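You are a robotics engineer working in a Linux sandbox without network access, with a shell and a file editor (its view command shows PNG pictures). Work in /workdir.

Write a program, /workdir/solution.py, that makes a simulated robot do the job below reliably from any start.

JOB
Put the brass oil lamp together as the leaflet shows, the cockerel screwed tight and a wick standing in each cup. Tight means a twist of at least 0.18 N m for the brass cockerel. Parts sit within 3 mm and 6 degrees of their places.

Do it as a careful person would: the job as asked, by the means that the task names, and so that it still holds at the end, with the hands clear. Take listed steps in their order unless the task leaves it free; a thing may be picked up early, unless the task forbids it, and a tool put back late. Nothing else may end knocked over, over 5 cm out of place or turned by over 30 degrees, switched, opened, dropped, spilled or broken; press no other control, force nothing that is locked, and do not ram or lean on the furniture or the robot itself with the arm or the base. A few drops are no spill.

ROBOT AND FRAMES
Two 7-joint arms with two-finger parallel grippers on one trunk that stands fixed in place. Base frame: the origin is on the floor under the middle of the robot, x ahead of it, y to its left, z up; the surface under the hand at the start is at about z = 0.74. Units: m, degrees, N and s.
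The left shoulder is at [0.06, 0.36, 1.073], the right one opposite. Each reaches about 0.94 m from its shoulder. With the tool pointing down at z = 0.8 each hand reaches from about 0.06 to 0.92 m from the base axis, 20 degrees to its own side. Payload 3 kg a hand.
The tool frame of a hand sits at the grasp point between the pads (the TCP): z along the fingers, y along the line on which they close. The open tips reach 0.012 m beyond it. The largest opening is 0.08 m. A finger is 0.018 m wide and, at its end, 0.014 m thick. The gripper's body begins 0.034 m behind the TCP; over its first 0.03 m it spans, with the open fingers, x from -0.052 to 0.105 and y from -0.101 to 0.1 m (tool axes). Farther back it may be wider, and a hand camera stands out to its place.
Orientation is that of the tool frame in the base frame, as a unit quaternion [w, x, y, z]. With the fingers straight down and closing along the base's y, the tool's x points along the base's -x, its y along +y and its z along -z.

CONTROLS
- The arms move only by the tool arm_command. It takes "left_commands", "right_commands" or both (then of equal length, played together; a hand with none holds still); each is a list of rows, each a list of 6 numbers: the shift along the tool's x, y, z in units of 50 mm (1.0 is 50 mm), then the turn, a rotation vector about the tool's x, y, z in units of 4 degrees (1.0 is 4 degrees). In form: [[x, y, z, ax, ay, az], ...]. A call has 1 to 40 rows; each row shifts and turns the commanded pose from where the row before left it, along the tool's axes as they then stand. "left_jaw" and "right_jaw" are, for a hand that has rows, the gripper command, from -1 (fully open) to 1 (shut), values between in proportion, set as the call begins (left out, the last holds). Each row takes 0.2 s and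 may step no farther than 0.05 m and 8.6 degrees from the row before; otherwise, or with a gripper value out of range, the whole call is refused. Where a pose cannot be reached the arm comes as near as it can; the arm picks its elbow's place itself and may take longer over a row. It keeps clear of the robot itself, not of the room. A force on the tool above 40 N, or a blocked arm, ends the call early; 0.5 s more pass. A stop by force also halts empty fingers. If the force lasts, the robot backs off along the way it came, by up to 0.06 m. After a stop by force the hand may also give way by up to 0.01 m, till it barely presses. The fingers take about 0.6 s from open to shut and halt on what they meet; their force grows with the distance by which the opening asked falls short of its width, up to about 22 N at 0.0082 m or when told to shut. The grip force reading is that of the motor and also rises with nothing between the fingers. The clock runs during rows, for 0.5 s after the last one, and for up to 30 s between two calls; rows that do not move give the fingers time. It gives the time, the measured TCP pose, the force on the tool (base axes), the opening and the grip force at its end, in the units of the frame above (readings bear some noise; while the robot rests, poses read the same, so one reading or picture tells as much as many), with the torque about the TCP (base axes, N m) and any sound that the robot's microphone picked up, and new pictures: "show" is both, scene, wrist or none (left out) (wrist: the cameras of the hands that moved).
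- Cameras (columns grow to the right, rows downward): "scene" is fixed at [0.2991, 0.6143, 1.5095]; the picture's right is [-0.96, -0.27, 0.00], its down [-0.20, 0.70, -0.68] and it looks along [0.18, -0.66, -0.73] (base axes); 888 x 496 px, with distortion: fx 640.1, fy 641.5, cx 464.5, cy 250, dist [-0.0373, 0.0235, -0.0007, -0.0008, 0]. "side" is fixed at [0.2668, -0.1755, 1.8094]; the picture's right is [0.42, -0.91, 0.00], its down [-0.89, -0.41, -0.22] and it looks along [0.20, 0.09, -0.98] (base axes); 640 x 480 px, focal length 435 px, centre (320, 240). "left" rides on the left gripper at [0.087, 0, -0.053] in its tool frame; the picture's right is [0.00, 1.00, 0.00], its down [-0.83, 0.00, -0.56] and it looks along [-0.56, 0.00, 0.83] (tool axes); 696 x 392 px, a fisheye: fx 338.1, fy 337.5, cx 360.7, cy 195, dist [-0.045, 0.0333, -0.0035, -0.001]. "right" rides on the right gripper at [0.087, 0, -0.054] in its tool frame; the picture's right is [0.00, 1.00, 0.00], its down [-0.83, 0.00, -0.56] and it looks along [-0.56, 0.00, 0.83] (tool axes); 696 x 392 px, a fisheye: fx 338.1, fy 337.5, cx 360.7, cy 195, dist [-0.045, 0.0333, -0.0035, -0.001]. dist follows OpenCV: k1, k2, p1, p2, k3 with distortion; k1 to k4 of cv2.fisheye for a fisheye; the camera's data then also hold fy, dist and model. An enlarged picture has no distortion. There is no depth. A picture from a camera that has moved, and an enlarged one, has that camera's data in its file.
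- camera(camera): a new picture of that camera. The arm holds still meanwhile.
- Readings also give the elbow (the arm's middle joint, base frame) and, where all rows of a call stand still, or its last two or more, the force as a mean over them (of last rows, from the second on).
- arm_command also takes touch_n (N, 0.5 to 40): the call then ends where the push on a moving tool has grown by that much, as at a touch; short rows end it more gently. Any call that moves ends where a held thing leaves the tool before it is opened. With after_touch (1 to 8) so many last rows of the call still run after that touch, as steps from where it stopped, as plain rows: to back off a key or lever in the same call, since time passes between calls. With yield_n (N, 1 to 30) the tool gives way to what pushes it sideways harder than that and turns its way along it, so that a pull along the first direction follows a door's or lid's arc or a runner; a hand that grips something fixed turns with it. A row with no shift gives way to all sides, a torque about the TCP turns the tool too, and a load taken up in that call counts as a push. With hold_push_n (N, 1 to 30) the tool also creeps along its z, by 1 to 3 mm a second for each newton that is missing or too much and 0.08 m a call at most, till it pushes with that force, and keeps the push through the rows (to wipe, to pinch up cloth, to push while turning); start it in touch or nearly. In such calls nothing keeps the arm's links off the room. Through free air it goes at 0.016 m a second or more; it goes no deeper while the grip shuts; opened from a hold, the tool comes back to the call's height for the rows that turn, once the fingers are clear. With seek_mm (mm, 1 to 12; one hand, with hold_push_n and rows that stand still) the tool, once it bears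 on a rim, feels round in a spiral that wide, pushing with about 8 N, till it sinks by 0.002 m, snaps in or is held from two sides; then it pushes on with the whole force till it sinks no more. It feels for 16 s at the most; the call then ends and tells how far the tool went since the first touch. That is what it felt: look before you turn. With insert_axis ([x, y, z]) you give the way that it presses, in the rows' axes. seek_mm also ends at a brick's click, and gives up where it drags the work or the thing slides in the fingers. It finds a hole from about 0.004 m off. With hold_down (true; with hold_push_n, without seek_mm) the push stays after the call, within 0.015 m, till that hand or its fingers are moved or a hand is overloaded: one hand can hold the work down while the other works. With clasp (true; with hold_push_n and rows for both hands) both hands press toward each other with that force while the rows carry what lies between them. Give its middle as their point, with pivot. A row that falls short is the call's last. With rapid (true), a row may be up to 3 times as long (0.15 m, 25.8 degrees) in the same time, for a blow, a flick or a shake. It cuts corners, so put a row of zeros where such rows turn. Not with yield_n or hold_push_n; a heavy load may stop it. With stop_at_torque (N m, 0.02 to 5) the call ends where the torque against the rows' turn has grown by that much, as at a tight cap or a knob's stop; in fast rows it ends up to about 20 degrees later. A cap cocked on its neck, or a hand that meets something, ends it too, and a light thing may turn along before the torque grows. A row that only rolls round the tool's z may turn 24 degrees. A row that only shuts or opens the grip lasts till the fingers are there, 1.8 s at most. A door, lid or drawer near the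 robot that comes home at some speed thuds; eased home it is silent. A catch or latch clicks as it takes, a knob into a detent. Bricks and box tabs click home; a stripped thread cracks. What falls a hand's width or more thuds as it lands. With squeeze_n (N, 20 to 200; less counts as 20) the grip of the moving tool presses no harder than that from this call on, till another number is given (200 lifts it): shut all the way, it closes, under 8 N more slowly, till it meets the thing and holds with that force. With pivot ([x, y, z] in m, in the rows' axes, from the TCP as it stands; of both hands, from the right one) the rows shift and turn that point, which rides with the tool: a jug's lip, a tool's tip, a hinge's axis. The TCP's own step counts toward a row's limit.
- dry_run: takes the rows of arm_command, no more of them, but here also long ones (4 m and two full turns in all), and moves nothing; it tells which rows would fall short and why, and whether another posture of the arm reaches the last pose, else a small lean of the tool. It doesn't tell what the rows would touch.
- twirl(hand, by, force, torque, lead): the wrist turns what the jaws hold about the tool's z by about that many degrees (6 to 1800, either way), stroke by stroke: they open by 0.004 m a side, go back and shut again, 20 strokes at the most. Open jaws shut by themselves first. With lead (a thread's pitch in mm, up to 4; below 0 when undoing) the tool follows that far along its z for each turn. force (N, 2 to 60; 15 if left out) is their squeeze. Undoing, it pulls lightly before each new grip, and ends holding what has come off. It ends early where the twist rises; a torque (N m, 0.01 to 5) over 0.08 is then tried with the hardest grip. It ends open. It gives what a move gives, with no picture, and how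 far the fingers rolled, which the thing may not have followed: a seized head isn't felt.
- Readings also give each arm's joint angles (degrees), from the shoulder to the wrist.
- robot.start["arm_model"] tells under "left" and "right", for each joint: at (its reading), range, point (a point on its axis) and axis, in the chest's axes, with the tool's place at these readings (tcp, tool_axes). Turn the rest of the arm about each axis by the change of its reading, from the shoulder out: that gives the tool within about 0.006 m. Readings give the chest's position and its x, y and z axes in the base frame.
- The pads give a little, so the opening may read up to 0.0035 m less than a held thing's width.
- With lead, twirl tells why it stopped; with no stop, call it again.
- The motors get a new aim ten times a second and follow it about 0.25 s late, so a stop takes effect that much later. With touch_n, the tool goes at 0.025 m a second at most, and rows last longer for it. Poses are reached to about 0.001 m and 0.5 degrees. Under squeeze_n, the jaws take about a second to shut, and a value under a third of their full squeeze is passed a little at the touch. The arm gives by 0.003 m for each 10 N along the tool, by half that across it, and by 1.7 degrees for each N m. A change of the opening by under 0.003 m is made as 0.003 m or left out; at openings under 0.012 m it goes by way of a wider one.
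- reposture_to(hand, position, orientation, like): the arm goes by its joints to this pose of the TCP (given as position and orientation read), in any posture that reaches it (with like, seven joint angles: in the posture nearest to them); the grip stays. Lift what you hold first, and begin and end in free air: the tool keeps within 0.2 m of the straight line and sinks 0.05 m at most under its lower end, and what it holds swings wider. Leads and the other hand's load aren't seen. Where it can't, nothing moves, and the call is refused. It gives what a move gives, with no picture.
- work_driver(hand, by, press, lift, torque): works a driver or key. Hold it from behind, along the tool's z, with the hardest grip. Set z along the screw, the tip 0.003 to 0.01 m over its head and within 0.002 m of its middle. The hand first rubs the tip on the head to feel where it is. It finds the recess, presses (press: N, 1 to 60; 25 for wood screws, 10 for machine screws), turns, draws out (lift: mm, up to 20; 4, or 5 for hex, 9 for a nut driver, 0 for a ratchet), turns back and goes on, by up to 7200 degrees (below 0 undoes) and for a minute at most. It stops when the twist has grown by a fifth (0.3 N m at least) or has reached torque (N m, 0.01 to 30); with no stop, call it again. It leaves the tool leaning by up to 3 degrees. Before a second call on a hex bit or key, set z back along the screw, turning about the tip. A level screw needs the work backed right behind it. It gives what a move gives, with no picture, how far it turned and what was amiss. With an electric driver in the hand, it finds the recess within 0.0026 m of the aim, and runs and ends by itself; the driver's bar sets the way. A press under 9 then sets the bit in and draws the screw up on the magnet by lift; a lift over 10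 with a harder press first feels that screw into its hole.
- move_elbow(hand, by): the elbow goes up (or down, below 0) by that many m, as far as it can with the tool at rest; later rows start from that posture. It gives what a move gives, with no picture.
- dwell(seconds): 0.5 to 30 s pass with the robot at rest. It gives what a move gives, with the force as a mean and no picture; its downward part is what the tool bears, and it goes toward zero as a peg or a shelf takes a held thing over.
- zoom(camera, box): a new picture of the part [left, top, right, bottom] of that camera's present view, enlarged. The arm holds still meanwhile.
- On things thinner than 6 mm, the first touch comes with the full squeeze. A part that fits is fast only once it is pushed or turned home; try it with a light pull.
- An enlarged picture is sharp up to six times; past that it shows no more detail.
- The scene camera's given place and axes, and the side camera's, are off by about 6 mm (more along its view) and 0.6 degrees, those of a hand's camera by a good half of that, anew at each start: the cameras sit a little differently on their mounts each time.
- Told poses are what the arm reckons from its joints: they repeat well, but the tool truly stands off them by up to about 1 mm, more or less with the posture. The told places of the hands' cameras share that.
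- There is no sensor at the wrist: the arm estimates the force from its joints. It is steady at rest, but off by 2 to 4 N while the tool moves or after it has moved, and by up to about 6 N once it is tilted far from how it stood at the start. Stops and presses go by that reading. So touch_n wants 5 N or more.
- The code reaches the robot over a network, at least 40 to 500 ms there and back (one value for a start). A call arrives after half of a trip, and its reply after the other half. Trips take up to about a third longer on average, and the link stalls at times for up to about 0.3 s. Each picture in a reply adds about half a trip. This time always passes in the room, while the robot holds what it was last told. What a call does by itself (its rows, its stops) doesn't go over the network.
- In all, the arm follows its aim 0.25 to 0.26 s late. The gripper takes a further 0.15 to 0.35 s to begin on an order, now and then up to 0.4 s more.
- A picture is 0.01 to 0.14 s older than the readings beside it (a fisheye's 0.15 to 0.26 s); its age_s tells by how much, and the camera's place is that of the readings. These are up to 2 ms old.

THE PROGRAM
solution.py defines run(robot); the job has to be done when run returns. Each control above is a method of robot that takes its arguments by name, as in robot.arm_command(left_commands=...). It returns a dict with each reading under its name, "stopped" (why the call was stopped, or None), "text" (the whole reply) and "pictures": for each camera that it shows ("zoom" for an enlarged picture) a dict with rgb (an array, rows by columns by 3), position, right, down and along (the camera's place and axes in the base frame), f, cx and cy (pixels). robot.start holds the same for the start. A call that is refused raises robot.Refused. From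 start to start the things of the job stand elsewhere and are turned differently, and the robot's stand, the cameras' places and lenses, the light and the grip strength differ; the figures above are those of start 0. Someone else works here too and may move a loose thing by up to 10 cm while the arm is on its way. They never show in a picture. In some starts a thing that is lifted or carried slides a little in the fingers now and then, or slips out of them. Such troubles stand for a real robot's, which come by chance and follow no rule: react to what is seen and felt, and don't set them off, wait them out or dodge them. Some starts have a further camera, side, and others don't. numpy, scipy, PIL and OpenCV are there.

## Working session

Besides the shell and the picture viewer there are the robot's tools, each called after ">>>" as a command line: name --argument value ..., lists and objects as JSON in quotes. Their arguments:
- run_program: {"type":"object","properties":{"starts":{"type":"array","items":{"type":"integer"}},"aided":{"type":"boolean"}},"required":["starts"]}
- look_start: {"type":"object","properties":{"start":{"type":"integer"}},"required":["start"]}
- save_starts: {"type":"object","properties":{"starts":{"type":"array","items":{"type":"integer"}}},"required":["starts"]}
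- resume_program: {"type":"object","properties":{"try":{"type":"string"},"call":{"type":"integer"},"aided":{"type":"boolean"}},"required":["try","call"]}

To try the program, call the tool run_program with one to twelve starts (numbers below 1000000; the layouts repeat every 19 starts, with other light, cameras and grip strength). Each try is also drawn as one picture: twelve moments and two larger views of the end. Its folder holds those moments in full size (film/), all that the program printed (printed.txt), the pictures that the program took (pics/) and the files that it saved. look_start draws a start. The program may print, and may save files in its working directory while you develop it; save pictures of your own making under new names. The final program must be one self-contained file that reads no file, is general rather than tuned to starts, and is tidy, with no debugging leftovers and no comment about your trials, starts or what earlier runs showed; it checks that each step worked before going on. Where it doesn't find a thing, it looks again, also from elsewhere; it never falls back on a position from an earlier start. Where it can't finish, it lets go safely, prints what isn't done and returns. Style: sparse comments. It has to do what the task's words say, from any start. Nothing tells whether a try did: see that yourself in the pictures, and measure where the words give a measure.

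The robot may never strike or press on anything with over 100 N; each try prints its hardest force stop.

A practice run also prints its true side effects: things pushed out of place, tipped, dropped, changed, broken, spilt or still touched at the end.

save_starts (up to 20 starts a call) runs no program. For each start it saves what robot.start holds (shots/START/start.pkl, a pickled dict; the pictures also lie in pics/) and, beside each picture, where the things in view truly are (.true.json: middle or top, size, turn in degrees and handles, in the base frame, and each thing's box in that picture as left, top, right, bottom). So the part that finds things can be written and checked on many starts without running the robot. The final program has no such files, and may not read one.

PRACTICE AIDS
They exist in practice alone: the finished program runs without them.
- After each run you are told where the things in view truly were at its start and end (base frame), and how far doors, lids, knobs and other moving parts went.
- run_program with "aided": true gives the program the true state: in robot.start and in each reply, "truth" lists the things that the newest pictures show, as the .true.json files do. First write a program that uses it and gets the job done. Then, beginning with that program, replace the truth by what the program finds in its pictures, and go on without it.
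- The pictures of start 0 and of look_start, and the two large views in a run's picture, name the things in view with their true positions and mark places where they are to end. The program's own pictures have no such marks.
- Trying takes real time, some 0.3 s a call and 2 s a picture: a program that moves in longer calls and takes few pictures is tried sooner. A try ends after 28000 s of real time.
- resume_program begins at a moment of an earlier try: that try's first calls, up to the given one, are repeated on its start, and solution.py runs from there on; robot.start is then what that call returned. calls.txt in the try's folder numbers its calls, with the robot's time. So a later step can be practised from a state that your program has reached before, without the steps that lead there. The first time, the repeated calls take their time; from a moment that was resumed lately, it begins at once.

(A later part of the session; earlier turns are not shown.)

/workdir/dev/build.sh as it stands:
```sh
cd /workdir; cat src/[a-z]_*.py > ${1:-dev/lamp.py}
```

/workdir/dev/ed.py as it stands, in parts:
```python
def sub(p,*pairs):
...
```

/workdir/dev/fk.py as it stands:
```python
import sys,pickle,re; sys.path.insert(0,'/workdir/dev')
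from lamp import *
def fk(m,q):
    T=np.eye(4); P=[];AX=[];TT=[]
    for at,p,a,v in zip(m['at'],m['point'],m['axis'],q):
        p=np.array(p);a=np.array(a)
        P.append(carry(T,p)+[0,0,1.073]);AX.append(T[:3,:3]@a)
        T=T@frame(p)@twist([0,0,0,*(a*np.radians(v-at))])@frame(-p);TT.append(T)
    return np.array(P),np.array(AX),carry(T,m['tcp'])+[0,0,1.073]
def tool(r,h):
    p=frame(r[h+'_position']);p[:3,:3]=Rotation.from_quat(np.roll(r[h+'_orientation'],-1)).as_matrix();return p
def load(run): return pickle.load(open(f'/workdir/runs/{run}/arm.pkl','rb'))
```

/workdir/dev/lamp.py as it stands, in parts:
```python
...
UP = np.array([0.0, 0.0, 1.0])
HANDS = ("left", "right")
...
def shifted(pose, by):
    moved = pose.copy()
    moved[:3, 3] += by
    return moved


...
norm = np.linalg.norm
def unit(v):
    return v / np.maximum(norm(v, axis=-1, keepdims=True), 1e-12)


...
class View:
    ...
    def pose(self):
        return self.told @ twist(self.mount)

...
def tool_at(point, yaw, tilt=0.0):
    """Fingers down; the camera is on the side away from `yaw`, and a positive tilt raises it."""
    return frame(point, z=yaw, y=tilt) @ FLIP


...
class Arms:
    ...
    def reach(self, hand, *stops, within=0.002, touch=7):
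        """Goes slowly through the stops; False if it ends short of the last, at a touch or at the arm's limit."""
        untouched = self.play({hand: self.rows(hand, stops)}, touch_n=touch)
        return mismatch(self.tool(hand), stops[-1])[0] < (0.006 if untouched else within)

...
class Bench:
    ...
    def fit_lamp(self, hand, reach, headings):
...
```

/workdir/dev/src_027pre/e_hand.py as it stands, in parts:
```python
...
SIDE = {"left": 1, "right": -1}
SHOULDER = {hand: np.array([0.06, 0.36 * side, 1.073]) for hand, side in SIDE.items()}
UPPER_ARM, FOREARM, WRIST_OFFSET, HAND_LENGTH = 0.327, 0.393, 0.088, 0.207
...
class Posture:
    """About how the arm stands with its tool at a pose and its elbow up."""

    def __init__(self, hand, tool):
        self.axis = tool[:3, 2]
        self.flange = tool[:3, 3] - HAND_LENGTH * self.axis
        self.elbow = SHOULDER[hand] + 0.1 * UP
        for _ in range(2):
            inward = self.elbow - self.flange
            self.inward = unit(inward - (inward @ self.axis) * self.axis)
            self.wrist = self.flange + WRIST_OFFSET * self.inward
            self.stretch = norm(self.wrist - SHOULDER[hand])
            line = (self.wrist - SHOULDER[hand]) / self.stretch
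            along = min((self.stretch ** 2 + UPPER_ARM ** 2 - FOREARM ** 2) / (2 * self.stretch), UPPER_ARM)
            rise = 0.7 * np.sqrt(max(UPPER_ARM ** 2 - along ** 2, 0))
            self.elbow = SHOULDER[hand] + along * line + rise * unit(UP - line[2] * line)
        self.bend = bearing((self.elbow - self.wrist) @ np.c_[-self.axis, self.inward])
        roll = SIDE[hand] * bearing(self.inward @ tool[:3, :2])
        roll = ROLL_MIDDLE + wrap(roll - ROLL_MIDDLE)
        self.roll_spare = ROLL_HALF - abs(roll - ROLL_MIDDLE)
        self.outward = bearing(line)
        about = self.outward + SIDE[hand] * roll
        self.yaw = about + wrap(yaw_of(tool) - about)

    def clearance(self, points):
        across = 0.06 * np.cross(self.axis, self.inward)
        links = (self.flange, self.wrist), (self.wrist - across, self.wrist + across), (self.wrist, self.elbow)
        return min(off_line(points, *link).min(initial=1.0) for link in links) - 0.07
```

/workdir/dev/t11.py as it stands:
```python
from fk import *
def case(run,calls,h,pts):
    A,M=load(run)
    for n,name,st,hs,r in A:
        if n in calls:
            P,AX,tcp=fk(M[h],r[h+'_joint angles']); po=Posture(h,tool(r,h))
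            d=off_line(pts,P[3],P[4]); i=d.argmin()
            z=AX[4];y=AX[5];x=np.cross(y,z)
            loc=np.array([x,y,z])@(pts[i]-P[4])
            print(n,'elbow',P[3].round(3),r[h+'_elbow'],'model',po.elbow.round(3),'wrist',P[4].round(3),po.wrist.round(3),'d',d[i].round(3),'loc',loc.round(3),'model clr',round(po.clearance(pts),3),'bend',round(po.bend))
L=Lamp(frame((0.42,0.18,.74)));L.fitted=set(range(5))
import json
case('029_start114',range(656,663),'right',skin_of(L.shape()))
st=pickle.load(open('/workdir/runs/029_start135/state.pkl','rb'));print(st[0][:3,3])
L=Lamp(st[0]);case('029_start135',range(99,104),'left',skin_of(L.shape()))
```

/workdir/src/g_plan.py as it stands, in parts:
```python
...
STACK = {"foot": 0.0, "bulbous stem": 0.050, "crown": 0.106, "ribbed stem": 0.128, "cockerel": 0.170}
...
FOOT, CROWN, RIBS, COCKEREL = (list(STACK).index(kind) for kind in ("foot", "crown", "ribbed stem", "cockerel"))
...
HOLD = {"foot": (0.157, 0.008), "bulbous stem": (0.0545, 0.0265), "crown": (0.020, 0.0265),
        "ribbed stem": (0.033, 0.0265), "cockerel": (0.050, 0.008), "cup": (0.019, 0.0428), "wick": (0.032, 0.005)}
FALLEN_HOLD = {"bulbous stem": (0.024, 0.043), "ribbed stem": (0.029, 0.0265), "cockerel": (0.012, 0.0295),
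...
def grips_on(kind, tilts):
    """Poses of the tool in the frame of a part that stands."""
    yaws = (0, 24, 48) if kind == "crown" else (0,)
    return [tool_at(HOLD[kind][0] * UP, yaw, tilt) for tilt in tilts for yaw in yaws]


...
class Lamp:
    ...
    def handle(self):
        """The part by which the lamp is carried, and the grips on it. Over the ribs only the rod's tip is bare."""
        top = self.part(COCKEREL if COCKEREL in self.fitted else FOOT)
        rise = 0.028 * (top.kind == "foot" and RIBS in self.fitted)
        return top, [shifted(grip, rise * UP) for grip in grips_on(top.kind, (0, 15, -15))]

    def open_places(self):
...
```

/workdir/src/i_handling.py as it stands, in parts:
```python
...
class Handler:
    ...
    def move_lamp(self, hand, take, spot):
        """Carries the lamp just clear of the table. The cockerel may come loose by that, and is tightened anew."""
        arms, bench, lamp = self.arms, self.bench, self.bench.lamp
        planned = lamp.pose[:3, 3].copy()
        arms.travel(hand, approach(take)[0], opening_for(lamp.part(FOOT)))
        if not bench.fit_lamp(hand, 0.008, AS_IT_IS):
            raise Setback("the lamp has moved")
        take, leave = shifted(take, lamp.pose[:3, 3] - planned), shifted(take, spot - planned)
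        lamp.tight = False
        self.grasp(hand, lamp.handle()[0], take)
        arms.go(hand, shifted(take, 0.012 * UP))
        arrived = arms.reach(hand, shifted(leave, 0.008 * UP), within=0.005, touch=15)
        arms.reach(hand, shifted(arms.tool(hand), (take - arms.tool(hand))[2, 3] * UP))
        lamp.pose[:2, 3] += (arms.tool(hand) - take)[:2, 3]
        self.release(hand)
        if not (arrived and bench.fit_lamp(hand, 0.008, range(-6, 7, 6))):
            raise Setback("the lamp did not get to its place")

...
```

```bash
cd /workdir/dev; cat > t13.py <<'E'
from fk import *
import glob
for f in sorted(glob.glob('/workdir/runs/029*/arm.pkl')):
    A,M=pickle.load(open(f,'rb'));prev={}
    print(f[14:26],len(A))
    for n,name,st,hs,r in A:
        for h in hs:
            h='left' if h=='left' else 'right'
            q=np.round(r[h+'_joint angles']).astype(int);p=np.round(r[h+'_position'],2)
            if h in prev and (abs(prev[h][0][2])>100)!=(abs(q[2])>100):
                print('  ',n,name[:4],h[0],'/'.join(s for s in st[:5] if s not in('call','play','g','_jaws','_reach'))[:22],prev[h][1],prev[h][0][:4],'->',p,q[:4])
            prev[h]=q,p
E
python3 t13.py | head -70
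```

```text
029_start108 686
   520 arm_ l go/travel/take [0.33 0.56 1.1 ] [-46 -40   9 151] -> [ 0.43 -0.34  1.07] [-84 -44 130  77]
   560 arm_ l go/travel/move_lamp [0.33 0.56 1.1 ] [-148   69  130  146] -> [0.63 0.   1.07] [-13  37  61  86]
   699 arm_ r go/travel/tour/sight_l [ 0.66 -0.45  1.1 ] [-70  29  77 101] -> [ 0.49 -0.14  1.07] [-82  17 115 125]
   741 arm_ l go_both/survey/take_st [0.39 0.22 1.1 ] [-46 -47  54 135] -> [0.62 0.22 1.1 ] [-107  -32  106   94]
   805 arm_ l go/travel/tour/<genexp [0.33 0.56 1.1 ] [-150   67  131  147] -> [0.71 0.32 1.07] [-59  34  75 103]
   830 arm_ l go/park/make_way/trave [0.74 0.47 1.1 ] [-46  41  60  74] -> [0.33 0.56 1.1 ] [-149   70  131  147]
   894 arm_ r go/travel/tour/<genexp [ 0.34 -0.37  1.05] [-154   54  157  164] -> [ 0.58 -0.14  1.07] [-44  36  82 102]
   904 arm_ r go_both/survey/take_st [ 0.41 -0.19  1.1 ] [-49 -44  57 132] -> [ 0.63 -0.19  1.1 ] [-111  -35  107   89]
   1082 arm_ l go/travel/tour/<genexp [0.33 0.56 1.1 ] [-151   67  132  148] -> [0.71 0.41 1.07] [-55  41  69  87]
029_start112 510
   58 arm_ r go_both/survey/take_st [ 0.41 -0.21  1.1 ] [-48 -46  56 132] -> [ 0.63 -0.21  1.1 ] [-109  -35  106   90]
   370 arm_ r go/travel/fit/follow [ 0.6  -0.31  0.85] [-127  -26  136  135] -> [ 0.55 -0.09  1.07] [-61  48  98 121]
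   371 move r travel/fit/follow/fit_ [ 0.55 -0.09  1.07] [-61  48  98 121] -> [ 0.55 -0.09  1.07] [-89   3 114 122]
   406 arm_ r go/travel/take [ 0.42 -0.07  1.07] [-112   29  149  154] -> [ 0.41 -0.07  0.85] [-49  48  76 149]
   413 arm_ r go/travel/fit/follow [ 0.41 -0.07  0.85] [-49  47  76 149] -> [ 0.44 -0.04  1.07] [-70  45 117 143]
   434 arm_ r go/travel/fit/follow [ 0.52 -0.34  0.85] [-114  -18  121  149] -> [ 0.63 -0.02  1.07] [-13  69  89  62]
   446 arm_ r go/travel/take [ 0.64 -0.02  0.96] [-16  76  84  70] -> [ 0.53 -0.22  1.07] [-91  61 108 143]
   487 arm_ r go/travel/take [ 0.44 -0.04  0.98] [-99   9 133 149] -> [ 0.7  -0.11  1.07] [-47  49  79 102]
   559 arm_ r go/travel/tour/<genexp [ 0.33 -0.56  1.1 ] [-78 -49  34 150] -> [ 0.69 -0.08  1.07] [-114  -50  110   73]
   583 arm_ r go/travel/draw_out [ 0.33 -0.56  1.1 ] [-148   70  131  146] -> [ 0.77 -0.04  1.07] [-5 45 49 71]
   736 arm_ l go/travel/tour/sight_l [0.71 0.47 1.1 ] [-51  36  61  81] -> [0.47 0.07 1.07] [-70  13 110 121]
   753 arm_ r go/travel/fit/follow [0.4  0.08 1.07] [-22 -14  76 127] -> [0.4  0.08 0.98] [-50 -17 104 132]
   761 arm_ r go/park/make_way/trave [0.41 0.08 0.98] [-50 -18 104 132] -> [ 0.33 -0.56  1.1 ] [-14 -43 -20 151]
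029_start114 500
   83 arm_ r go_both/survey/take_st [ 0.41 -0.21  1.1 ] [-48 -45  56 133] -> [ 0.63 -0.21  1.1 ] [-109  -35  106   90]
   177 arm_ l go_both/survey/take_st [0.56 0.22 1.1 ] [-89 -39  84 107] -> [0.66 0.48 1.1 ] [-128  -30  107   98]
   180 arm_ l go/park/make_way/trave [0.66 0.48 1.1 ] [-128  -30  107   98] -> [0.33 0.56 1.1 ] [-85 -53  39 149]
   189 move l travel/tour/<genexpr>/ [0.6  0.02 1.07] [-91 -60  89  89] -> [0.6  0.02 1.07] [-114  -23  138   93]
   279 arm_ l go/park/make_way/trave [ 0.51 -0.01  1.06] [-74 -17 108 112] -> [0.33 0.56 1.1 ] [-59 -42  20 150]
   356 arm_ l go/travel/tour/sight_l [0.73 0.46 1.1 ] [-52  40  67  81] -> [0.43 0.11 1.07] [-81  23 123 130]
   394 arm_ r go/travel/fit/follow [ 0.56 -0.19  0.85] [-106  -26  130  136] -> [ 0.45 -0.03  1.07] [-29 -25  61 133]
   435 arm_ l go/travel/fit/follow [ 0.35 -0.21  0.86] [-72 -41 133 114] -> [0.4  0.14 1.07] [-13 -43  41 153]
   557 arm_ l go/travel/tour/sight_l [0.69 0.46 1.1 ] [-62  30  68  94] -> [0.39 0.22 1.07] [-110   36  142  144]
   619 arm_ r go/travel/take [ 0.33 -0.56  1.1 ] [-39 -40   2 152] -> [0.65 0.08 1.07] [-91 -50 113  83]
   690 arm_ l go/travel/take [0.39 0.22 1.05] [-126   29  154  147] -> [0.49 0.   1.07] [-23  40  74  94]
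029_start115 600
   104 arm_ r go/travel/take [ 0.33 -0.56  1.1 ] [-74 -47  31 150] -> [ 0.66 -0.02  1.07] [-120  -54  114   60]
   218 arm_ r go/park/make_way/withi [0.54 0.12 1.06] [-85 -50 105  83] -> [ 0.33 -0.56  1.1 ] [-55 -42  16 150]
   553 arm_ r go_both/survey/take_st [ 0.37 -0.2   1.1 ] [-36 -45  49 137] -> [ 0.59 -0.2   1.1 ] [-102  -25  107   99]
029_start119 474
   77 arm_ r go_both/survey/take_st [0.71 0.03 0.82] [ 36  55  -6 101] -> [ 0.45 -0.47  1.1 ] [ 103   46 -126  138]
   83 arm_ r go_both/survey/take_st [ 0.41 -0.21  1.1 ] [ 116   67 -119  130] -> [ 0.63 -0.21  1.1 ] [ 74  57 -93  88]
   89 arm_ r go/park/make_way/trave [ 0.73 -0.47  1.1 ] [ 46  48 -78  85] -> [ 0.33 -0.56  1.1 ] [  79   66 -132  147]
   161 arm_ r go_both/survey/take_st [ 0.56 -0.22  1.1 ] [  83   67 -108  105] -> [ 0.66 -0.48  1.1 ] [ 56  54 -93  95]
   164 arm_ r go/park/make_way/trave [ 0.66 -0.48  1.1 ] [ 56  54 -93  95] -> [ 0.33 -0.56  1.1 ] [  76   69 -131  147]
   286 arm_ l go/travel/take [ 0.4  -0.06  1.07] [ 45  -8   4 133] -> [ 0.4  -0.05  0.85] [ 152  -56 -109  132]
   293 arm_ l go/travel/fit/follow [ 0.41 -0.05  0.85] [ 148  -65 -105  132] -> [0.66 0.11 1.07] [156 -72 -83  70]
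   294 move l travel/fit/follow/fit_ [0.66 0.11 1.07] [156 -72 -83  70] -> [0.66 0.11 1.07] [ 162  -44 -121   73]
   306 arm_ l go/park/make_way/withi [0.66 0.11 0.96] [ 157  -53 -117   83] -> [0.33 0.56 1.1 ] [  8 -51 -36 150]
   309 arm_ r go/travel/take [ 0.33 -0.56  1.1 ] [  76   69 -131  147] -> [ 0.74 -0.17  1.07] [ 72  66 -94  91]
   567 arm_ r go_both/survey/take_st [ 0.58 -0.22  1.1 ] [-94 -31  92 104] -> [ 0.68 -0.48  1.1 ] [-135  -30  114   92]
   570 arm_ r go/park/make_way/trave [ 0.68 -0.48  1.1 ] [-135  -30  114   92] -> [ 0.33 -0.56  1.1 ] [-80 -51  36 150]
   596 arm_ r go/travel/draw_out [ 0.33 -0.56  1.1 ] [-80 -51  36 150] -> [0.71 0.06 1.07] [-117  -30  147  101]
   605 arm_ r go_both/survey/take_st [0.66 0.04 0.83] [-120  -50  152  111] -> [ 0.46 -0.47  1.1 ] [-64 -33  46 137]
   611 arm_ r go_both/survey/take_st [ 0.42 -0.21  1.1 ] [-56 -51  60 130] -> [ 0.64 -0.21  1.1 ] [-111  -43  101   86]
   617 arm_ r go/park/make_way/trave [ 0.74 -0.47  1.1 ] [-142  -40  116   81] -> [ 0.33 -0.56  1.1 ] [-89 -56  42 149]
   627 arm_ r go/travel/take [ 0.33 -0.56  1.1 ] [-89 -56  42 149] -> [0.7  0.04 1.07] [-110  -34  133   91]
   636 arm_ r go/travel/stand [0.69 0.04 0.85] [-128  -46  160   95] -> [ 0.47 -0.05  1.07] [-69 -44  80 116]
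   638 arm_ r go/travel/stand [ 0.47 -0.05  1.07] [-57 -12  82 120] -> [ 0.47 -0.05  0.85] [-95 -34 124 126]
   644 arm_ r go_both/survey/take_st [ 0.47 -0.05  0.85] [-94 -34 124 126] -> [ 0.39 -0.45  1.1 ] [-33 -39  20 148]
   656 arm_ r go/park/make_way/trave [ 0.66 -0.45  1.1 ] [-72  35  82 100] -> [ 0.33 -0.56  1.1 ] [-149   68  131  147]
   678 arm_ r go/travel/stand [ 0.44 -0.08  1.07] [-114   26  148  151] -> [ 0.44 -0.08  0.84] [-34  33  69 152]
   684 arm_ r go_both/survey/take_st [ 0.44 -0.08  0.85] [-34  32  68 153] -> [ 0.43 -0.48  1.1 ] [-136   38  131  136]
029_start133 492
   95 arm_ r go_both/survey/take_st [ 0.41 -0.21  1.1 ] [-48 -46  57 132] -> [ 0.63 -0.21  1.1 ] [-109  -36  106   90]
   109 move l travel/take/_take/foll [ 0.54 -0.26  1.07] [-82 -61 100  79] -> [ 0.54 -0.26  1.07] [-110  -33  155   83]
   126 arm_ l go/travel/stand [0.61 0.11 1.07] [-93 -23 110 106] -> [ 0.36 -0.03  1.07] [-23 -62  69 143]
   186 arm_ l go/travel/tour/<genexp [0.33 0.56 1.1 ] [-62 -43  22 151] -> [0.6  0.11 1.07] [-91 -33 102 102]
   348 arm_ l go/travel/tour/sight_l [0.57 0.06 1.06] [-85 -21 109 109] -> [0.54 0.09 1.07] [-77 -22 100 110]Exception ignored on flushing sys.stdout:
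BrokenPipeError: [Errno 32] Broken pipe
```

```bash
cd /workdir; cp -r src dev/src_030pre; cat > /tmp/e.py <<'E'
import sys; sys.path.insert(0,'/workdir/dev')
from ed import sub
sub('/workdir/src/e_hand.py',
('''    """About how the arm stands with its tool at a pose and its elbow up."""

    def __init__(self, hand, tool):
        self.axis = tool[:3, 2]
''','''    """About how the arm stands with its tool at a pose and its elbow up, or turned out toward `swivel`."""

    def __init__(self, hand, tool, swivel=None):
        self.side, self.axis = SIDE[hand], tool[:3, 2]
        swivel, rise = (UP, 0.7) if swivel is None else (swivel, 1.0)
'''),
('''            rise = 0.7 * np.sqrt(max(UPPER_ARM ** 2 - along ** 2, 0))
            self.elbow = SHOULDER[hand] + along * line + rise * unit(UP - line[2] * line)
''','''            self.swivel = unit(swivel - (swivel @ line) * line)
            self.elbow = SHOULDER[hand] + along * line + rise * np.sqrt(UPPER_ARM ** 2 - along ** 2) * self.swivel
'''))
E
python3 /tmp/e.py; sh dev/build.sh; cd dev; cat > t14.py <<'E'
from fk import *
import glob
R={k:[] for k in ('nominal','over','hover','self')}
def swivel(h,r):
    T=tool(r,h); e=np.array(r[h+'_elbow'])-SHOULDER[h]
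    s=e
    for _ in range(3):
        po=Posture(h,T,s); line=unit(po.wrist-SHOULDER[h]); s=unit(e-(e@line)*line)
    return s
for f in sorted(glob.glob('/workdir/runs/029*/arm.pkl')):
    A,M=pickle.load(open(f,'rb'));tr={h:[] for h in HANDS}
    for n,name,st,hs,r in A:
        for h in hs:
            h='left' if h=='left' else 'right'
            T=tool(r,h)
            if 'travel' in st[:4]: tr[h].append(r)
            if T[2,3]>.9 or 'reach' not in st or len(tr[h])<2: continue
            q=r[h+'_joint angles'];P,AX,tcp=fk(M[h],q)
            for k,s in (('nominal',None),('over',swivel(h,tr[h][-2])),('hover',swivel(h,tr[h][-1])),('self',swivel(h,r))):
                po=Posture(h,T,s);lat=-SIDE[h]*np.cross(po.axis,po.inward); true=AX[5]*-SIDE[h]
                e=(P[4]+.09*true)-(po.wrist+.09*lat)
                R[k].append((norm(e),e@lat,norm(P[3]-po.elbow),Posture(h,T).bend))
for k,v in R.items():
    v=np.array(v)
    for name,m in (('bend>25',v[:,3]>25),('bend<25',v[:,3]<=25)):
        print(k,name,m.sum(),*[(np.percentile(v[m,i],[50,75,90,97,100])*1000).round() for i in range(3)])
E
python3 t14.py
```

```text
Traceback (most recent call last):
  File "/tmp/e.py", line 3, in <module>
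    sub('/workdir/src/e_hand.py',
    ~~~^^^^^^^^^^^^^^^^^^^^^^^^^^
  File "/workdir/dev/ed.py", line 2, in sub
    p='/workdir/'+p; s=open(p).read()
                       ~~~~^^^
FileNotFoundError: [Errno 2] No such file or directory: '/workdir//workdir/src/e_hand.py'
Traceback (most recent call last):
  File "/workdir/dev/t14.py", line 19, in <module>
    for k,s in (('nominal',None),('over',swivel(h,tr[h][-2])),('hover',swivel(h,tr[h][-1])),('self',swivel(h,r))):
                                         ~~~~~~^^^^^^^^^^^^^
  File "/workdir/dev/t14.py", line 8, in swivel
    po=Posture(h,T,s); line=unit(po.wrist-SHOULDER[h]); s=unit(e-(e@line)*line)
TypeError: Posture.__init__() takes 3 positional arguments but 4 were given
```

```bash
cd /workdir; sed -i 's#/workdir/src/e_hand.py#src/e_hand.py#' /tmp/e.py; python3 /tmp/e.py; sh dev/build.sh; cd dev; python3 t14.py
```

```text
nominal bend>25 219 [27. 47. 62. 70. 93.] [ 3. 20. 29. 33. 36.] [ 88. 103. 124. 139. 205.]
nominal bend<25 69 [ 69. 108. 117. 140. 166.] [ 1. 33. 35. 36. 36.] [ 97. 132. 153. 233. 290.]
over bend>25 219 [ 17.  34.  61.  91. 134.] [ 1. 14. 22. 34. 36.] [ 23.  62. 123. 190. 263.]
over bend<25 69 [ 44.  92. 127. 154. 178.] [-6. 24. 31. 35. 35.] [ 97. 172. 223. 268. 346.]
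hover bend>25 219 [ 16.  25.  35.  48. 112.] [ 2. 12. 17. 23. 35.] [  8.  20.  41.  62. 166.]
hover bend<25 69 [ 37.  53.  80. 100. 121.] [-1. 22. 30. 34. 34.] [ 33.  57.  84. 102. 126.]
self bend>25 219 [14. 22. 29. 38. 45.] [ 2. 11. 15. 20. 23.] [1. 2. 2. 3. 4.]
self bend<25 69 [ 47.  77.  98. 117. 159.] [ 5. 28. 35. 36. 36.] [ 4.  6. 10. 26. 73.]
```

```bash
cd /workdir; cp dev/src_030pre/e_hand.py src/e_hand.py; cat dev/mock.py; cat dev/edge4.py
```

```text
"""mock.py layouts... [-v] [-fall kind] [-move] : the planner alone"""
import sys,pickle,time,glob
sys.path.insert(0,'/workdir/dev')
from lamp import *
class R: start={}; Refused=KeyError
class Moved(Exception): pass
def play(s,v=False,tweak=None,mover=None):
    job=Job(R); b=job.bench; b.lamp.pose,b.loose,job.planner.room=pickle.load(open(f'/workdir/dev/worlds/{s}.pkl','rb'))
    out=[];H=job.handler; cur={}
    job.arms.make_way=lambda h:None; job.arms.reaches=lambda *a:True; b.take_stock=lambda:None; H.withdraw=lambda:None; job.inspect=lambda:True
    def take(w):
        cur['n']=cur.get('n',0)+1
        if mover and mover(job,w.source.part,cur['n'],out): raise Moved()
        b.loose.remove(w.source.part); cur['w']=w; return True
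    def least(w): return min(job.planner.ease(w.hand,w.source,w.take),job.planner.ease(w.hand,w.goal,w.leave))
    def stand(h,leave):
        w=cur['w'];p=w.source.part;T=leave@inv(w.take)@p.pose@p.rest;l=lean(T)
        if l<RIGHTS_ITSELF: q=Part(p.kind,frame((*T[:2,3],TABLE),z=bearing(T[:,0])))
        else: q=Part(p.kind,frame(w.goal.part.pose[:3,3],z=bearing(T[:,2])),p.rest if abs(l-lean(p.rest))<5 else (UPRIGHT if p.kind=='cup' else FALLEN[p.kind][0]))
        b.loose.append(q); out.append(f"[{p.kind[:3]}{h[0]}{least(w):.1f}{' %.0f>%.0f'%(lean(p.rest),l) if p.fallen else ''}]")
    def fit(h,goal,leave):
        w=cur['w']; b.lamp.fitted.add(goal.place); b.lamp.tight=True; out.append(f"{w.source.part.kind[:2]}{h[0]}{least(w):.1f}"[:7].replace('0.','.').replace('1.0',''))
        if tweak: tweak(job)
    def move_foot(h,take,spot): out.append(f"<foot {b.lamp.pose[:2,3].round(2)}>{spot[:2].round(2)}>"); b.lamp.pose[:3,3]=spot
    def draw_out(h,src,take,shift):
        p=src.part;p.pose[:3,3]+=shift;out.append(f"[draw>{p.kind[:3]}{h[0]} {norm(shift)*100:.0f}cm {job.planner.ease(h,src,take):.1f}]")
    H.take,H.stand,H.fit,H.move_lamp,H.draw_out=take,stand,fit,move_foot,draw_out
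    if tweak: tweak(job)
    t=time.time(); done=False
    for k in range(45):
        try:
            done=job.advance()
            if done: break
        except Moved: job.surveyed=False
        except Setback as e: out.append(f'SETBACK {e} '+' '.join(f'{p.kind[:3]}{p.pose[:2,3].round(2)}' for p in b.loose[:4])); break
    return done,f"{s} {'ok' if done else 'FAIL'} {time.time()-t:.0f}s @{b.lamp.pose[:2,3].round(2)} "+' '.join(out)
if __name__=='__main__':
    L=[int(a) for a in sys.argv[1:] if a.isdigit()] or sorted(int(f.split('/')[-1][:-4]) for f in glob.glob('/workdir/dev/worlds/*.pkl'))
    from multiprocessing import Pool
    with Pool(2) as P:
        for d,line in P.imap(play,L): print(line,flush=True)
"""whole mock job, with one part slipping to the leaflet's foot when its turn has come"""
from edge import *
import mock
RUNS=[f.split('/')[-2] for f in sorted(glob.glob('/workdir/runs/02[36]_start*/state.pkl'))]
def go(run,ci):
    s=setup(run,ci,1)
    if not s: return None
    j0,p0=s;kind=p0.kind
    lp,loose,_=pickle.load(open(f'/workdir/runs/{run}/state.pkl','rb'))
    pickle.dump((lp,[Part(k,T) for k,T in loose],room(run,1)),open('/workdir/dev/worlds/999.pkl','wb'))
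    st={}
    def mover(job,part,n,out):
        nxt=PLACES[job.bench.lamp.open_places()[0]][0]
        if 'x' in st or part.kind!=kind or nxt!=kind or (kind in('cup','wick') and len(job.bench.lamp.open_places())>3): return False
        st['x']=1
        if any(overlap(p0,q) for q in job.bench.loose if q is not part): out.append('(skip)');return False
        part.pose,part.rest=p0.pose.copy(),p0.rest;del out[:];out.append(f'!{part.pose[:2,3].round(2)}');return True
    def tweak(job):
        if 'w' not in st:
            st['w']=1;job.handler.screw_on=lambda *a:setattr(job.bench.lamp,'tight',True)
    try: return mock.play(999,mover=mover,tweak=tweak)
    finally: os.remove('/workdir/dev/worlds/999.pkl')
import os
if __name__=='__main__':
    for ci in map(int,sys.argv[1]):
        n=k=0
        for run in RUNS:
            if len(sys.argv)>2 and run[9:] not in sys.argv[2:]: continue
            r=go(run,ci)
            if r:
                n+=1;k+=r[0];print(ci,run[9:],re.sub(r' (cu|wi|co|ri|cr)[lr][.\d]*','',r[1][4:])[:170],flush=True)
        print('==',ci,k,'of',n,flush=True)
```

```bash
cd /workdir; export OMP_NUM_THREADS=1; sh dev/build.sh; (time python3 dev/mock.py) > /tmp/mock_before.txt 2>&1; cat /tmp/mock_before.txt | cut -c1-200
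```

```text
0 ok 18s @[ 0.52 -0.01] bul crl ril cor cur.9 cur.9 cur.9 cul.9 cul.9 wir wil wil wil.8 wir.6
1 ok 20s @[0.56 0.04] bul [wicr0.5] crl ril cor cur.9 cul.9 cul.9 cul.9 cur.7 wil wir.9 wir.9 wil.8 [wicr0.7] wil.9
2 ok 6s @[0.68 0.06] bul crl ril col cul.9 cul.9 cur.9 cul.7 cur.5 wil wir wir wil [wicr0.3] wir
3 ok 14s @[ 0.43 -0.03] bul crl ril col cur.9 cul.9 cur.9 cul.9 cur.9 wil wir wir.6 wir.6 wil.6
4 ok 9s @[0.71 0.11] bul crl ril col cur.9 cul.9 cul.9 cul.5 cur.5 wil wil wir wir wil.8
5 ok 12s @[0.56 0.09] bur.8 crl ril cor.9 cur.9 cur.9 cul.9 cul.9 cul.4 wir wil wir wil wir
6 ok 18s @[0.56 0.04] bul [wicl0.5] crl ril cor cul.9 cur.9 cul.9 cul.9 cur.9 wir wil wil.9 wir.8 wir.6
7 ok 30s @[0.63 0.03] <foot [ 0.66 -0.01]>[0.63 0.03]> bul [cupr0.5] crl ril col cul.9 cul.9 cur.9 cur.7 cul.6 wil wil wir wir wir
8 ok 11s @[ 0.67 -0.03] bul crl ril col cur.9 cur.9 cul.9 cur.7 cul.7 wir wil wir.9 wir.7 wir.4
9 ok 10s @[0.66 0.03] <foot [0.76 0.02]>[0.66 0.03]> bul crl ril col cur.9 cul.9 cur.9 cul.9 cur.7 wil wir wil wir wir.9
10 ok 32s @[0.6  0.03] <foot [0.63 0.02]>[0.6  0.03]> bul [cupr0.4] crl ril col cul.9 cur.9 cul.9 cul.9 cur.5 wil wir wir wil.6 wil.5
11 ok 15s @[0.64 0.13] bul [cupr0.6] [cocl0.6] crl ril col.3 cur.9 cul.9 cur.9 cul.9 cul.9 wil wir wil.9 wir.9 wil
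12 ok 15s @[ 0.57 -0.02] bul crl ril col cur.9 cur.9 cul.9 cur.9 cul.8 wir wir wir wir.6 wir.5
13 ok 47s @[ 0.66 -0.  ] <foot [ 0.62 -0.05]>[ 0.66 -0.  ]> bul [cupr0.3] crl ril col cul.9 cul.9 cur.9 cul.7 cur.7 wil wir.9 wir wil wir.5
14 ok 13s @[0.56 0.18] bur [cocl1.0] crl ril col cur.9 cul.9 cul.9 cur.9 cul.9 wil wir wir wil wir
15 ok 11s @[0.6  0.15] bul crl.9 [ribl1.0] ril col cur.9 cul.9 cur.9 cul.9 cul.9 wil wir wir wir [wicr0.3] wil.9
16 ok 13s @[0.5  0.01] bul crl ril cor cur.9 cul.9 cur.9 cul.9 cur.9 wir wil wil wil wir.7
17 ok 18s @[ 0.58 -0.08] bul [cupr0.9] crl rir col cur.9 cul.9 cul.9 cur.8 cur.4 wir wil wir wil wir.7
18 ok 13s @[0.64 0.06] bul crl ril col cur.9 cur.9 cur.9 cul.9 cul.9 wil wir wir wil wil

real	2m44.779s
user	5m14.642s
sys	0m6.847s
```

```bash
cd /workdir; export OMP_NUM_THREADS=1; cat > /tmp/e.py <<'E'
import sys; sys.path.insert(0,'/workdir/dev')
from ed import sub
sub('src/e_hand.py',
('''        self.axis = tool[:3, 2]
        self.flange''','''        self.side, self.axis = SIDE[hand], tool[:3, 2]
        self.flange'''),
('''        across = 0.06 * np.cross(self.axis, self.inward)
        links = (self.flange, self.wrist), (self.wrist - across, self.wrist + across), (self.wrist, self.elbow)
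''','''        """How far the arm keeps from the points. At the wrist the forearm bulges toward the other arm."""
        across = self.side * np.cross(self.axis, self.inward)
        bulge, back = self.wrist - 0.095 * across, self.wrist + 0.045 * across
        links = (self.flange, self.wrist), (self.wrist, self.elbow), (back, bulge), (bulge, self.elbow)
'''))
sub('src/g_plan.py',('"wick": (0.032, 0.005)','"wick": (0.0335, 0.005)'))
E
python3 /tmp/e.py; sh dev/build.sh; (time python3 dev/mock.py) > /tmp/mock_after.txt 2>&1; cat /tmp/mock_after.txt | cut -c1-200; cd dev; python3 t11.py | grep -o "model clr.*"
```

```text
0 ok 19s @[ 0.52 -0.01] bul crl ril cor cur.9 cur.9 cur.9 cul.9 cul.9 wir wil wil wil.9 wir.6
1 ok 21s @[0.56 0.04] bul [wicr0.5] crl ril cor cur.9 cul.9 cul.9 cul.9 cur.7 wil wil.9 wir.9 wir.9 [wicr1.0] wil.9
2 ok 7s @[0.68 0.06] bul crl ril col cul.9 cul.9 cur.9 cul.7 cur.5 wil wir wir wil [wicr0.5] wir
3 ok 15s @[ 0.43 -0.03] bul crl ril col cur.9 cur.9 cur.9 cul.7 cul.6 wil wir wil.6 wir.6 wir.6
4 ok 9s @[0.71 0.11] bul crl ril col cur.9 cul.9 cul.9 cul.5 cur.5 wil wil wir wir wil.8
5 ok 12s @[0.56 0.09] bur.8 crl ril cor.9 cur.9 cur.9 cul.9 cul.9 cul.6 wir wil wil wir wil
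6 ok 27s @[0.57 0.03] <foot [0.56 0.04]>[0.57 0.03]> bul [wicl0.6] [wicr1.0] crl ril cor cul.9 cur.9 cul.9 cul.9 cur.9 wir wil wir wil.9 wir.9
7 ok 37s @[0.66 0.06] <foot [ 0.66 -0.01]>[0.66 0.06]> bul [cupr1.0] crl ril col cur.9 cul.9 cur.9 cur.7 [cupl0.5] cul.7 wil wil wir wir wil
8 ok 12s @[ 0.67 -0.03] bul crl ril col cur.9 cur.9 cul.9 cur.7 cul.7 wir wil wir.9 wir.7 wil.3
9 ok 10s @[0.66 0.03] <foot [0.76 0.02]>[0.66 0.03]> bul crl ril col cul.9 cur.9 cul.9 cul.9 cur.7 wil wir wil wir wir.9
10 ok 32s @[0.6  0.03] <foot [0.63 0.02]>[0.6  0.03]> bul [cupr0.2] crl ril col cul.9 cur.9 cul.9 cul.9 cur.5 wil wil wir wir.6 wil.5
11 ok 15s @[0.64 0.13] bul [cupr0.6] [cocl0.6] crl ril col.3 cur.9 cul.9 cur.9 cul.9 cul.9 wil wil wir wir wil
12 ok 15s @[ 0.57 -0.02] bul crl ril col cur.9 cur.9 cul.9 cur.9 cul.6 wir wir wir wir.6 wir.5
13 ok 58s @[0.63 0.03] <foot [ 0.62 -0.05]>[0.63 0.03]> bul [cupr0.3] crl ril col cul.9 cul.9 cul.9 cur.9 cur.9 wil wil wir wir.9 wir.5
14 ok 14s @[0.56 0.18] bur [cocl1.0] crl ril col cur.9 cul.9 cul.9 cur.9 cul.9 wil wir wir wil wir
15 ok 11s @[0.6  0.15] bul crl.2 [ribl1.0] ril col cur.9 cul.9 cul.9 cur.9 cul.9 wil wir wir wir [wicr0.3] wil
16 ok 14s @[0.5  0.01] bul crl ril cor cur.9 cul.9 cul.9 cul.9 cur.9 wir wil wil wil wir.6
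17 ok 18s @[ 0.58 -0.08] bul [cupr0.3] crl rir col cur.9 cul.9 cul.9 cur.9 cur.4 wir wil wir wil wir.5
18 ok 13s @[0.64 0.06] bul crl ril col cur.9 cur.9 cur.9 cul.9 cul.9 wil wil wir wir wil

real	3m5.683s
user	5m47.327s
sys	0m6.811s
model clr 0.009 bend 60
model clr 0.008 bend 55
model clr -0.006 bend 54
model clr -0.006 bend 54
model clr 0.01 bend 59
model clr 0.062 bend -10
model clr -0.004 bend -3
model clr -0.004 bend -2
model clr -0.006 bend -2
```

```bash
cd /workdir; export OMP_NUM_THREADS=1; cat > /tmp/e.py <<'E'
import sys; sys.path.insert(0,'/workdir/dev')
from ed import sub
sub('src/i_handling.py',
('''        take, leave = shifted(take, lamp.pose[:3, 3] - planned), shifted(take, spot - planned)
        lamp.tight = False
''','''        take, lamp.tight = shifted(take, lamp.pose[:3, 3] - planned), False
'''),
('''        arrived = arms.reach(hand, shifted(leave, 0.008 * UP), within=0.005, touch=15)
''','''        arms.reach(hand, shifted(arms.tool(hand), spot - lamp.pose[:3, 3]), touch=15)
'''),
('''        if not (arrived and bench.fit_lamp(hand, 0.008, range(-6, 7, 6))):
''','''        if not bench.fit_lamp(hand, 0.008, range(-6, 7, 6)) or norm(lamp.pose[:3, 3] - spot) > 0.01:
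'''))
sub('src/g_plan.py',
('''        rise = 0.028 * (top.kind == "foot" and RIBS in self.fitted)
        return top, [shifted(grip, rise * UP) for grip in grips_on(top.kind, (0, 15, -15))]
''','''        if top.kind == "foot" and RIBS in self.fitted:
            return top, [tool_at((STACK["cockerel"] + 0.0132) * UP, 0)]
        return top, grips_on(top.kind, (0, 15, -15))
'''))
E
python3 /tmp/e.py; sh dev/build.sh; for r in 115 108; do grep -E "close_look -> wick|TRUTH new cotton|SETBACK|draw_out|LAB" runs/029_start$r/log.txt | tail -32 | cut -c1-150; echo; done
```

```text
[651 1211s]    close_look -> wick r0.02 from 0.47/90 (0.786,0.109) 0.71/90 err(1.0 -1.1 7.0) tilt137 3.2s
[652 1211s] draw_out left (0.783 0.110 0.756 y-9 t-31) (-66.0 41.1 0.0)
[655 1223s]    close_look -> wick r0.012 from 0.71/90 (0.786,0.109) None err(1.0 -1.1 7.0) tilt137 2.3s
[655 1223s] SETBACK the wick is not where it was seen
[679 1263s]    close_look -> wick r0.02 from 0.38/90 (0.786,0.109) None err(1.0 -1.1 7.0) tilt137 3.8s
[682 1271s]    close_look -> wick r0.02 from 0.38/90 (0.786,0.109) 0.78/99 err(2.3 -0.7 7.0) tilt137 3.9s
[683 1271s] draw_out left (0.784 0.110 0.756 y-17 t-31) (-67.3 70.7 0.0)
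[686 1284s]    close_look -> wick r0.012 from 0.78/99 (0.787,0.109) None err(2.3 -0.7 7.0) tilt137 4.5s
[686 1284s] SETBACK the wick is not where it was seen
[737 1370s] SETBACK no wick is in sight
[788 1463s]    close_look -> wick r0.02 from 0.36/90 (0.448,0.491) None err(13.4 363.1 -116.0) tilt0 3.9s
[791 1472s]    close_look -> wick r0.02 from 0.36/90 (0.448,0.491) None err(13.4 363.1 -116.0) tilt0 3.9s
[794 1482s]    close_look -> wick r0.02 from 0.36/90 (0.448,0.491) None err(13.4 363.1 -116.0) tilt0 3.8s
[794 1482s] SETBACK no wick is in sight
[824 1537s]    close_look -> wick r0.02 from 0.35/108 (0.530,-0.065) None err(77.2 -65.6 -116.0) tilt0 4.0s
[827 1545s]    close_look -> wick r0.02 from 0.35/108 (0.530,-0.065) None err(77.2 -65.6 -116.0) tilt0 3.8s
[830 1555s]    close_look -> wick r0.02 from 0.35/108 (0.530,-0.065) None err(77.2 -65.6 -116.0) tilt0 3.8s
[857 1608s]    close_look -> wick r0.02 from 0.36/90 (0.452,0.412) None err(16.7 283.9 -116.0) tilt0 3.8s
[860 1616s]    close_look -> wick r0.02 from 0.36/90 (0.452,0.412) None err(16.7 283.9 -116.0) tilt0 4.0s
[863 1627s]    close_look -> wick r0.02 from 0.36/90 (0.452,0.412) None err(16.7 283.9 -116.0) tilt0 4.1s
[868 1641s]    close_look -> wick r0.02 from 0.36/90 (0.375,-0.197) None err(-77.7 -197.7 -116.0) tilt0 4.0s
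[872 1651s]    close_look -> wick r0.02 from 0.36/90 (0.375,-0.197) None err(-77.7 -197.7 -116.0) tilt0 4.1s
[876 1664s]    close_look -> wick r0.02 from 0.36/90 (0.375,-0.197) None err(-77.7 -197.7 -116.0) tilt0 3.9s
[876 1664s] SETBACK no wick is in sight
[906 1718s]    close_look -> wick r0.02 from 0.39/108 (0.316,-0.145) None err(-136.7 -146.2 -116.0) tilt0 3.9s
[910 1728s]    close_look -> wick r0.02 from 0.39/108 (0.316,-0.145) None err(-136.7 -146.2 -116.0) tilt0 4.0s
[914 1741s]    close_look -> wick r0.02 from 0.39/108 (0.316,-0.145) None err(-136.7 -146.2 -116.0) tilt0 3.8s
[918 1749s]    close_look -> wick r0.02 from 0.37/90 (0.314,-0.124) None err(-138.6 -125.0 -116.0) tilt0 3.9s
[922 1759s]    close_look -> wick r0.02 from 0.37/90 (0.314,-0.124) None err(-138.6 -125.0 -116.0) tilt0 3.9s
[926 1771s]    close_look -> wick r0.02 from 0.37/90 (0.314,-0.124) None err(-138.6 -125.0 -116.0) tilt0 3.9s
[948 1810s] SETBACK no wick is in sight
    if len(_S['set']) > _MAX_SETBACKS: raise SystemExit('too many setbacks')

[730 1264s] SETBACK no wick is in sight
[761 1319s]    close_look -> wick r0.02 from 0.42/108 (0.462,0.008) None err(-36.1 36.9 -116.0) tilt0 3.9s
[764 1328s]    close_look -> wick r0.02 from 0.42/108 (0.462,0.008) None err(-36.1 36.9 -116.0) tilt0 4.0s
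[768 1338s]    close_look -> wick r0.02 from 0.42/108 (0.462,0.008) None err(-36.1 36.9 -116.0) tilt0 3.9s
[773 1351s]    close_look -> wick r0.02 from 0.38/90 (0.407,-0.280) None err(-78.7 -128.1 -116.0) tilt0 3.9s
[777 1361s]    close_look -> wick r0.02 from 0.38/90 (0.407,-0.280) None err(-78.7 -128.1 -116.0) tilt0 3.9s
[781 1372s]    close_look -> wick r0.02 from 0.38/90 (0.407,-0.280) None err(-78.7 -128.1 -116.0) tilt0 3.9s
[808 1426s]    close_look -> wick r0.02 from 0.36/108 (0.937,0.316) None err(103.0 259.7 3.0) tilt49 4.0s
[811 1433s]    close_look -> wick r0.02 from 0.36/108 (0.937,0.316) None err(103.0 259.7 3.0) tilt49 4.0s
[814 1440s]    close_look -> wick r0.02 from 0.36/108 (0.937,0.316) None err(103.0 259.7 3.0) tilt49 3.9s
[814 1440s] SETBACK no wick is in sight
[861 1508s] SETBACK no wick is in sight
[889 1555s]    close_look -> wick r0.02 from 0.37/90 (0.376,-0.252) None err(-110.1 -99.9 -116.0) tilt0 3.8s
[893 1564s]    close_look -> wick r0.02 from 0.37/90 (0.376,-0.252) None err(-110.1 -99.9 -116.0) tilt0 3.8s
[897 1575s]    close_look -> wick r0.02 from 0.37/90 (0.376,-0.252) None err(-110.1 -99.9 -116.0) tilt0 3.8s
[919 1612s] SETBACK no wick is in sight
[946 1657s]    close_look -> wick r0.02 from 0.37/90 (0.455,-0.009) None err(-42.8 19.6 -116.0) tilt0 2.9s
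[950 1665s]    close_look -> wick r0.02 from 0.37/90 (0.455,-0.009) None err(-42.8 19.6 -116.0) tilt0 1.6s
[953 1673s]    close_look -> wick r0.02 from 0.37/90 (0.455,-0.009) None err(-42.8 19.6 -116.0) tilt0 3.9s
[980 1726s]    close_look -> wick r0.02 from 0.35/90 (0.496,0.317) None err(-2.1 345.5 -116.0) tilt0 3.8s
[984 1736s]    close_look -> wick r0.02 from 0.35/90 (0.496,0.317) None err(-2.1 345.5 -116.0) tilt0 3.8s
[988 1746s]    close_look -> wick r0.02 from 0.35/90 (0.496,0.317) None err(-2.1 345.5 -116.0) tilt0 3.9s
[988 1746s] SETBACK no wick is in sight
[1034 1815s] SETBACK no wick is in sight
[1085 1904s]    close_look -> wick r0.02 from 0.42/90 (0.821,0.443) None err(-13.0 387.2 3.0) tilt49 3.8s
[1089 1913s]    close_look -> wick r0.02 from 0.42/90 (0.821,0.443) None err(-13.0 387.2 3.0) tilt49 3.8s
[1092 1922s]    close_look -> wick r0.02 from 0.42/90 (0.821,0.443) None err(-13.0 387.2 3.0) tilt49 4.0s
[1095 1929s]    close_look -> wick r0.02 from 0.36/108 (0.654,0.614) None err(-179.8 557.8 3.0) tilt49 3.9s
[1098 1938s]    close_look -> wick r0.02 from 0.36/108 (0.654,0.614) None err(-179.8 557.8 3.0) tilt49 4.0s
[1101 1947s]    close_look -> wick r0.02 from 0.36/108 (0.654,0.614) None err(-179.8 557.8 3.0) tilt49 4.1s
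[1101 1947s] SETBACK no wick is in sight
    if len(_S['set']) > _MAX_SETBACKS: raise SystemExit('too many setbacks')
```

```bash
cd /workdir; grep -E "close_look -> wick|TRUTH new cotton|SETBACK|draw_out|LAB|reach" runs/029_start108/log.txt | grep -B22 -m1 "no wick" | cut -c1-150; echo;  grep -E "close_look -> wick|TRUTH new cotton|SETBACK|draw_out|LAB|reach" runs/029_start115/log.txt | grep -E "LAB|0\.78[0-9]|0\.79|tilt137" | head -24| cut -c1-150
```

```text
[247 447s]    reach False F [2.7, 0.0, -12.9] -> [2.2, 3.7, -2.2] M [0.15, -0.17, -0.13] off(2.7 1.0 8.0) gap 0.0085
[248 448s]    reach False F [2.2, 3.7, -2.2] -> [1.6, 3.1, -1.0] M [-0.15, -0.3, -0.19] off(0.8 1.2 16.0) gap 0.0083
[250 451s] SETBACK the lamp did not get to its place
[275 489s]    close_look -> wick r0.02 from 0.88/90 (0.788,0.044) 0.98/90 err(0.6 1.5 2.0) tilt90 1.6s
[483 861s]    close_look -> wick r0.012 from 0.97/0 (0.764,-0.155) 0.98/0 err(-0.5 0.9 0.0) tilt0 0.1s
[502 884s]    close_look -> wick r0.012 from 0.97/0 (0.636,-0.312) 0.98/0 err(-0.7 0.7 -0.0) tilt0 0.1s
[523 915s]    close_look -> wick r0.012 from 0.96/0 (0.438,-0.372) 0.98/0 err(-0.0 1.2 0.0) tilt0 0.1s
[544 943s]    close_look -> wick r0.012 from 1.00/0 (0.562,-0.362) 0.99/0 err(-0.3 1.3 0.0) tilt0 0.1s
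[558 964s]    draw_out -> wick False 0.8s
[569 995s]    reach False F [-0.2, -1.4, -24.8] -> [0.0, 0.8, -25.1] M [0.01, 0.11, -0.1] off(0.8 -1.9 9.1) gap 0.0078
[570 996s]    reach True F [0.0, 0.8, -25.1] -> [-1.7, -1.3, -19.7] M [-0.15, -0.16, 0.07] off(0.1 -0.1 1.6) gap 0.0078
[572 1000s] SETBACK the lamp did not get to its place
[597 1036s]    close_look -> wick r0.02 from 0.98/90 (0.788,0.045) 0.98/90 err(0.2 1.6 2.0) tilt90 1.5s
[617 1073s] draw_out left (0.784 0.045 0.756 y-17 t-20) (-37.2 15.4 0.0)
[620 1079s]    close_look -> wick r0.012 from 0.98/90 (0.787,0.045) 0.83/90 err(-1.6 0.8 2.0) tilt90 1.2s
[621 1086s]    reach True F [-0.2, -0.1, 0.4] -> [0.8, 0.6, 1.5] M [-0.08, 0.2, 0.01] off(-0.4 0.2 -0.6) gap 0.0513
[623 1089s]    reach True F [0.8, 0.7, 1.6] -> [1.2, -1.1, 0.2] M [0.18, 0.01, -0.02] off(0.2 0.4 0.8) gap 0.0
[625 1092s]    draw_out -> wick True 2.0s
[627 1096s]    TRUTH new cotton wick [0.834, 0.056, 0.757] tilt 49 [0.737, 0.777]
[646 1125s]    close_look -> wick r0.02 from 0.98/90 (0.750,0.060) None err(-83.8 4.4 3.0) tilt49 3.2s
[649 1132s]    close_look -> wick r0.02 from 0.98/90 (0.750,0.060) None err(-83.8 4.4 3.0) tilt49 3.1s
[652 1141s]    close_look -> wick r0.02 from 0.98/90 (0.750,0.060) None err(-83.8 4.4 3.0) tilt49 3.0s
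[681 1191s] SETBACK no wick is in sight

[41 73s] LAB mode ('wick', 1, 4)
[61 119s] LAB edge wick 0 [0.79 0.11]
[80 161s]    TRUTH new cotton wick [0.785, 0.11, 0.753] tilt 137 [0.733, 0.773]
[100 195s]    close_look -> wick r0.02 from 0.79/84 (0.790,0.110) 0.72/90 err(1.0 -1.0 7.0) tilt137 4.7s
[194 365s]    close_look -> wick r0.02 from 0.68/90 (0.786,0.109) 0.70/90 err(1.0 -0.8 7.0) tilt137 3.1s
[519 973s]    close_look -> wick r0.02 from 0.67/90 (0.786,0.109) 0.73/90 err(0.8 -0.7 7.0) tilt137 3.0s
[537 1001s] draw_out left (0.783 0.110 0.763 y-194 t58) (-35.8 100.7 0.0)
[540 1013s]    close_look -> wick r0.012 from 0.73/90 (0.786,0.109) None err(0.8 -0.7 7.0) tilt137 2.4s
[567 1060s]    close_look -> wick r0.02 from 0.60/90 (0.786,0.109) 0.70/90 err(1.3 -1.2 7.0) tilt137 3.1s
[603 1124s]    close_look -> wick r0.02 from 0.56/90 (0.786,0.109) 0.71/90 err(1.2 -1.4 7.0) tilt137 3.1s
[622 1154s] draw_out left (0.783 0.109 0.756 y-193 t46) (-66.2 11.4 0.0)
[625 1166s]    close_look -> wick r0.012 from 0.71/90 (0.786,0.109) None err(1.2 -1.4 7.0) tilt137 2.6s
[651 1211s]    close_look -> wick r0.02 from 0.47/90 (0.786,0.109) 0.71/90 err(1.0 -1.1 7.0) tilt137 3.2s
[652 1211s] draw_out left (0.783 0.110 0.756 y-9 t-31) (-66.0 41.1 0.0)
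[655 1223s]    close_look -> wick r0.012 from 0.71/90 (0.786,0.109) None err(1.0 -1.1 7.0) tilt137 2.3s
[679 1263s]    close_look -> wick r0.02 from 0.38/90 (0.786,0.109) None err(1.0 -1.1 7.0) tilt137 3.8s
[682 1271s]    close_look -> wick r0.02 from 0.38/90 (0.786,0.109) 0.78/99 err(2.3 -0.7 7.0) tilt137 3.9s
[683 1271s] draw_out left (0.784 0.110 0.756 y-17 t-31) (-67.3 70.7 0.0)
[686 1284s]    close_look -> wick r0.012 from 0.78/99 (0.787,0.109) None err(2.3 -0.7 7.0) tilt137 4.5s
```

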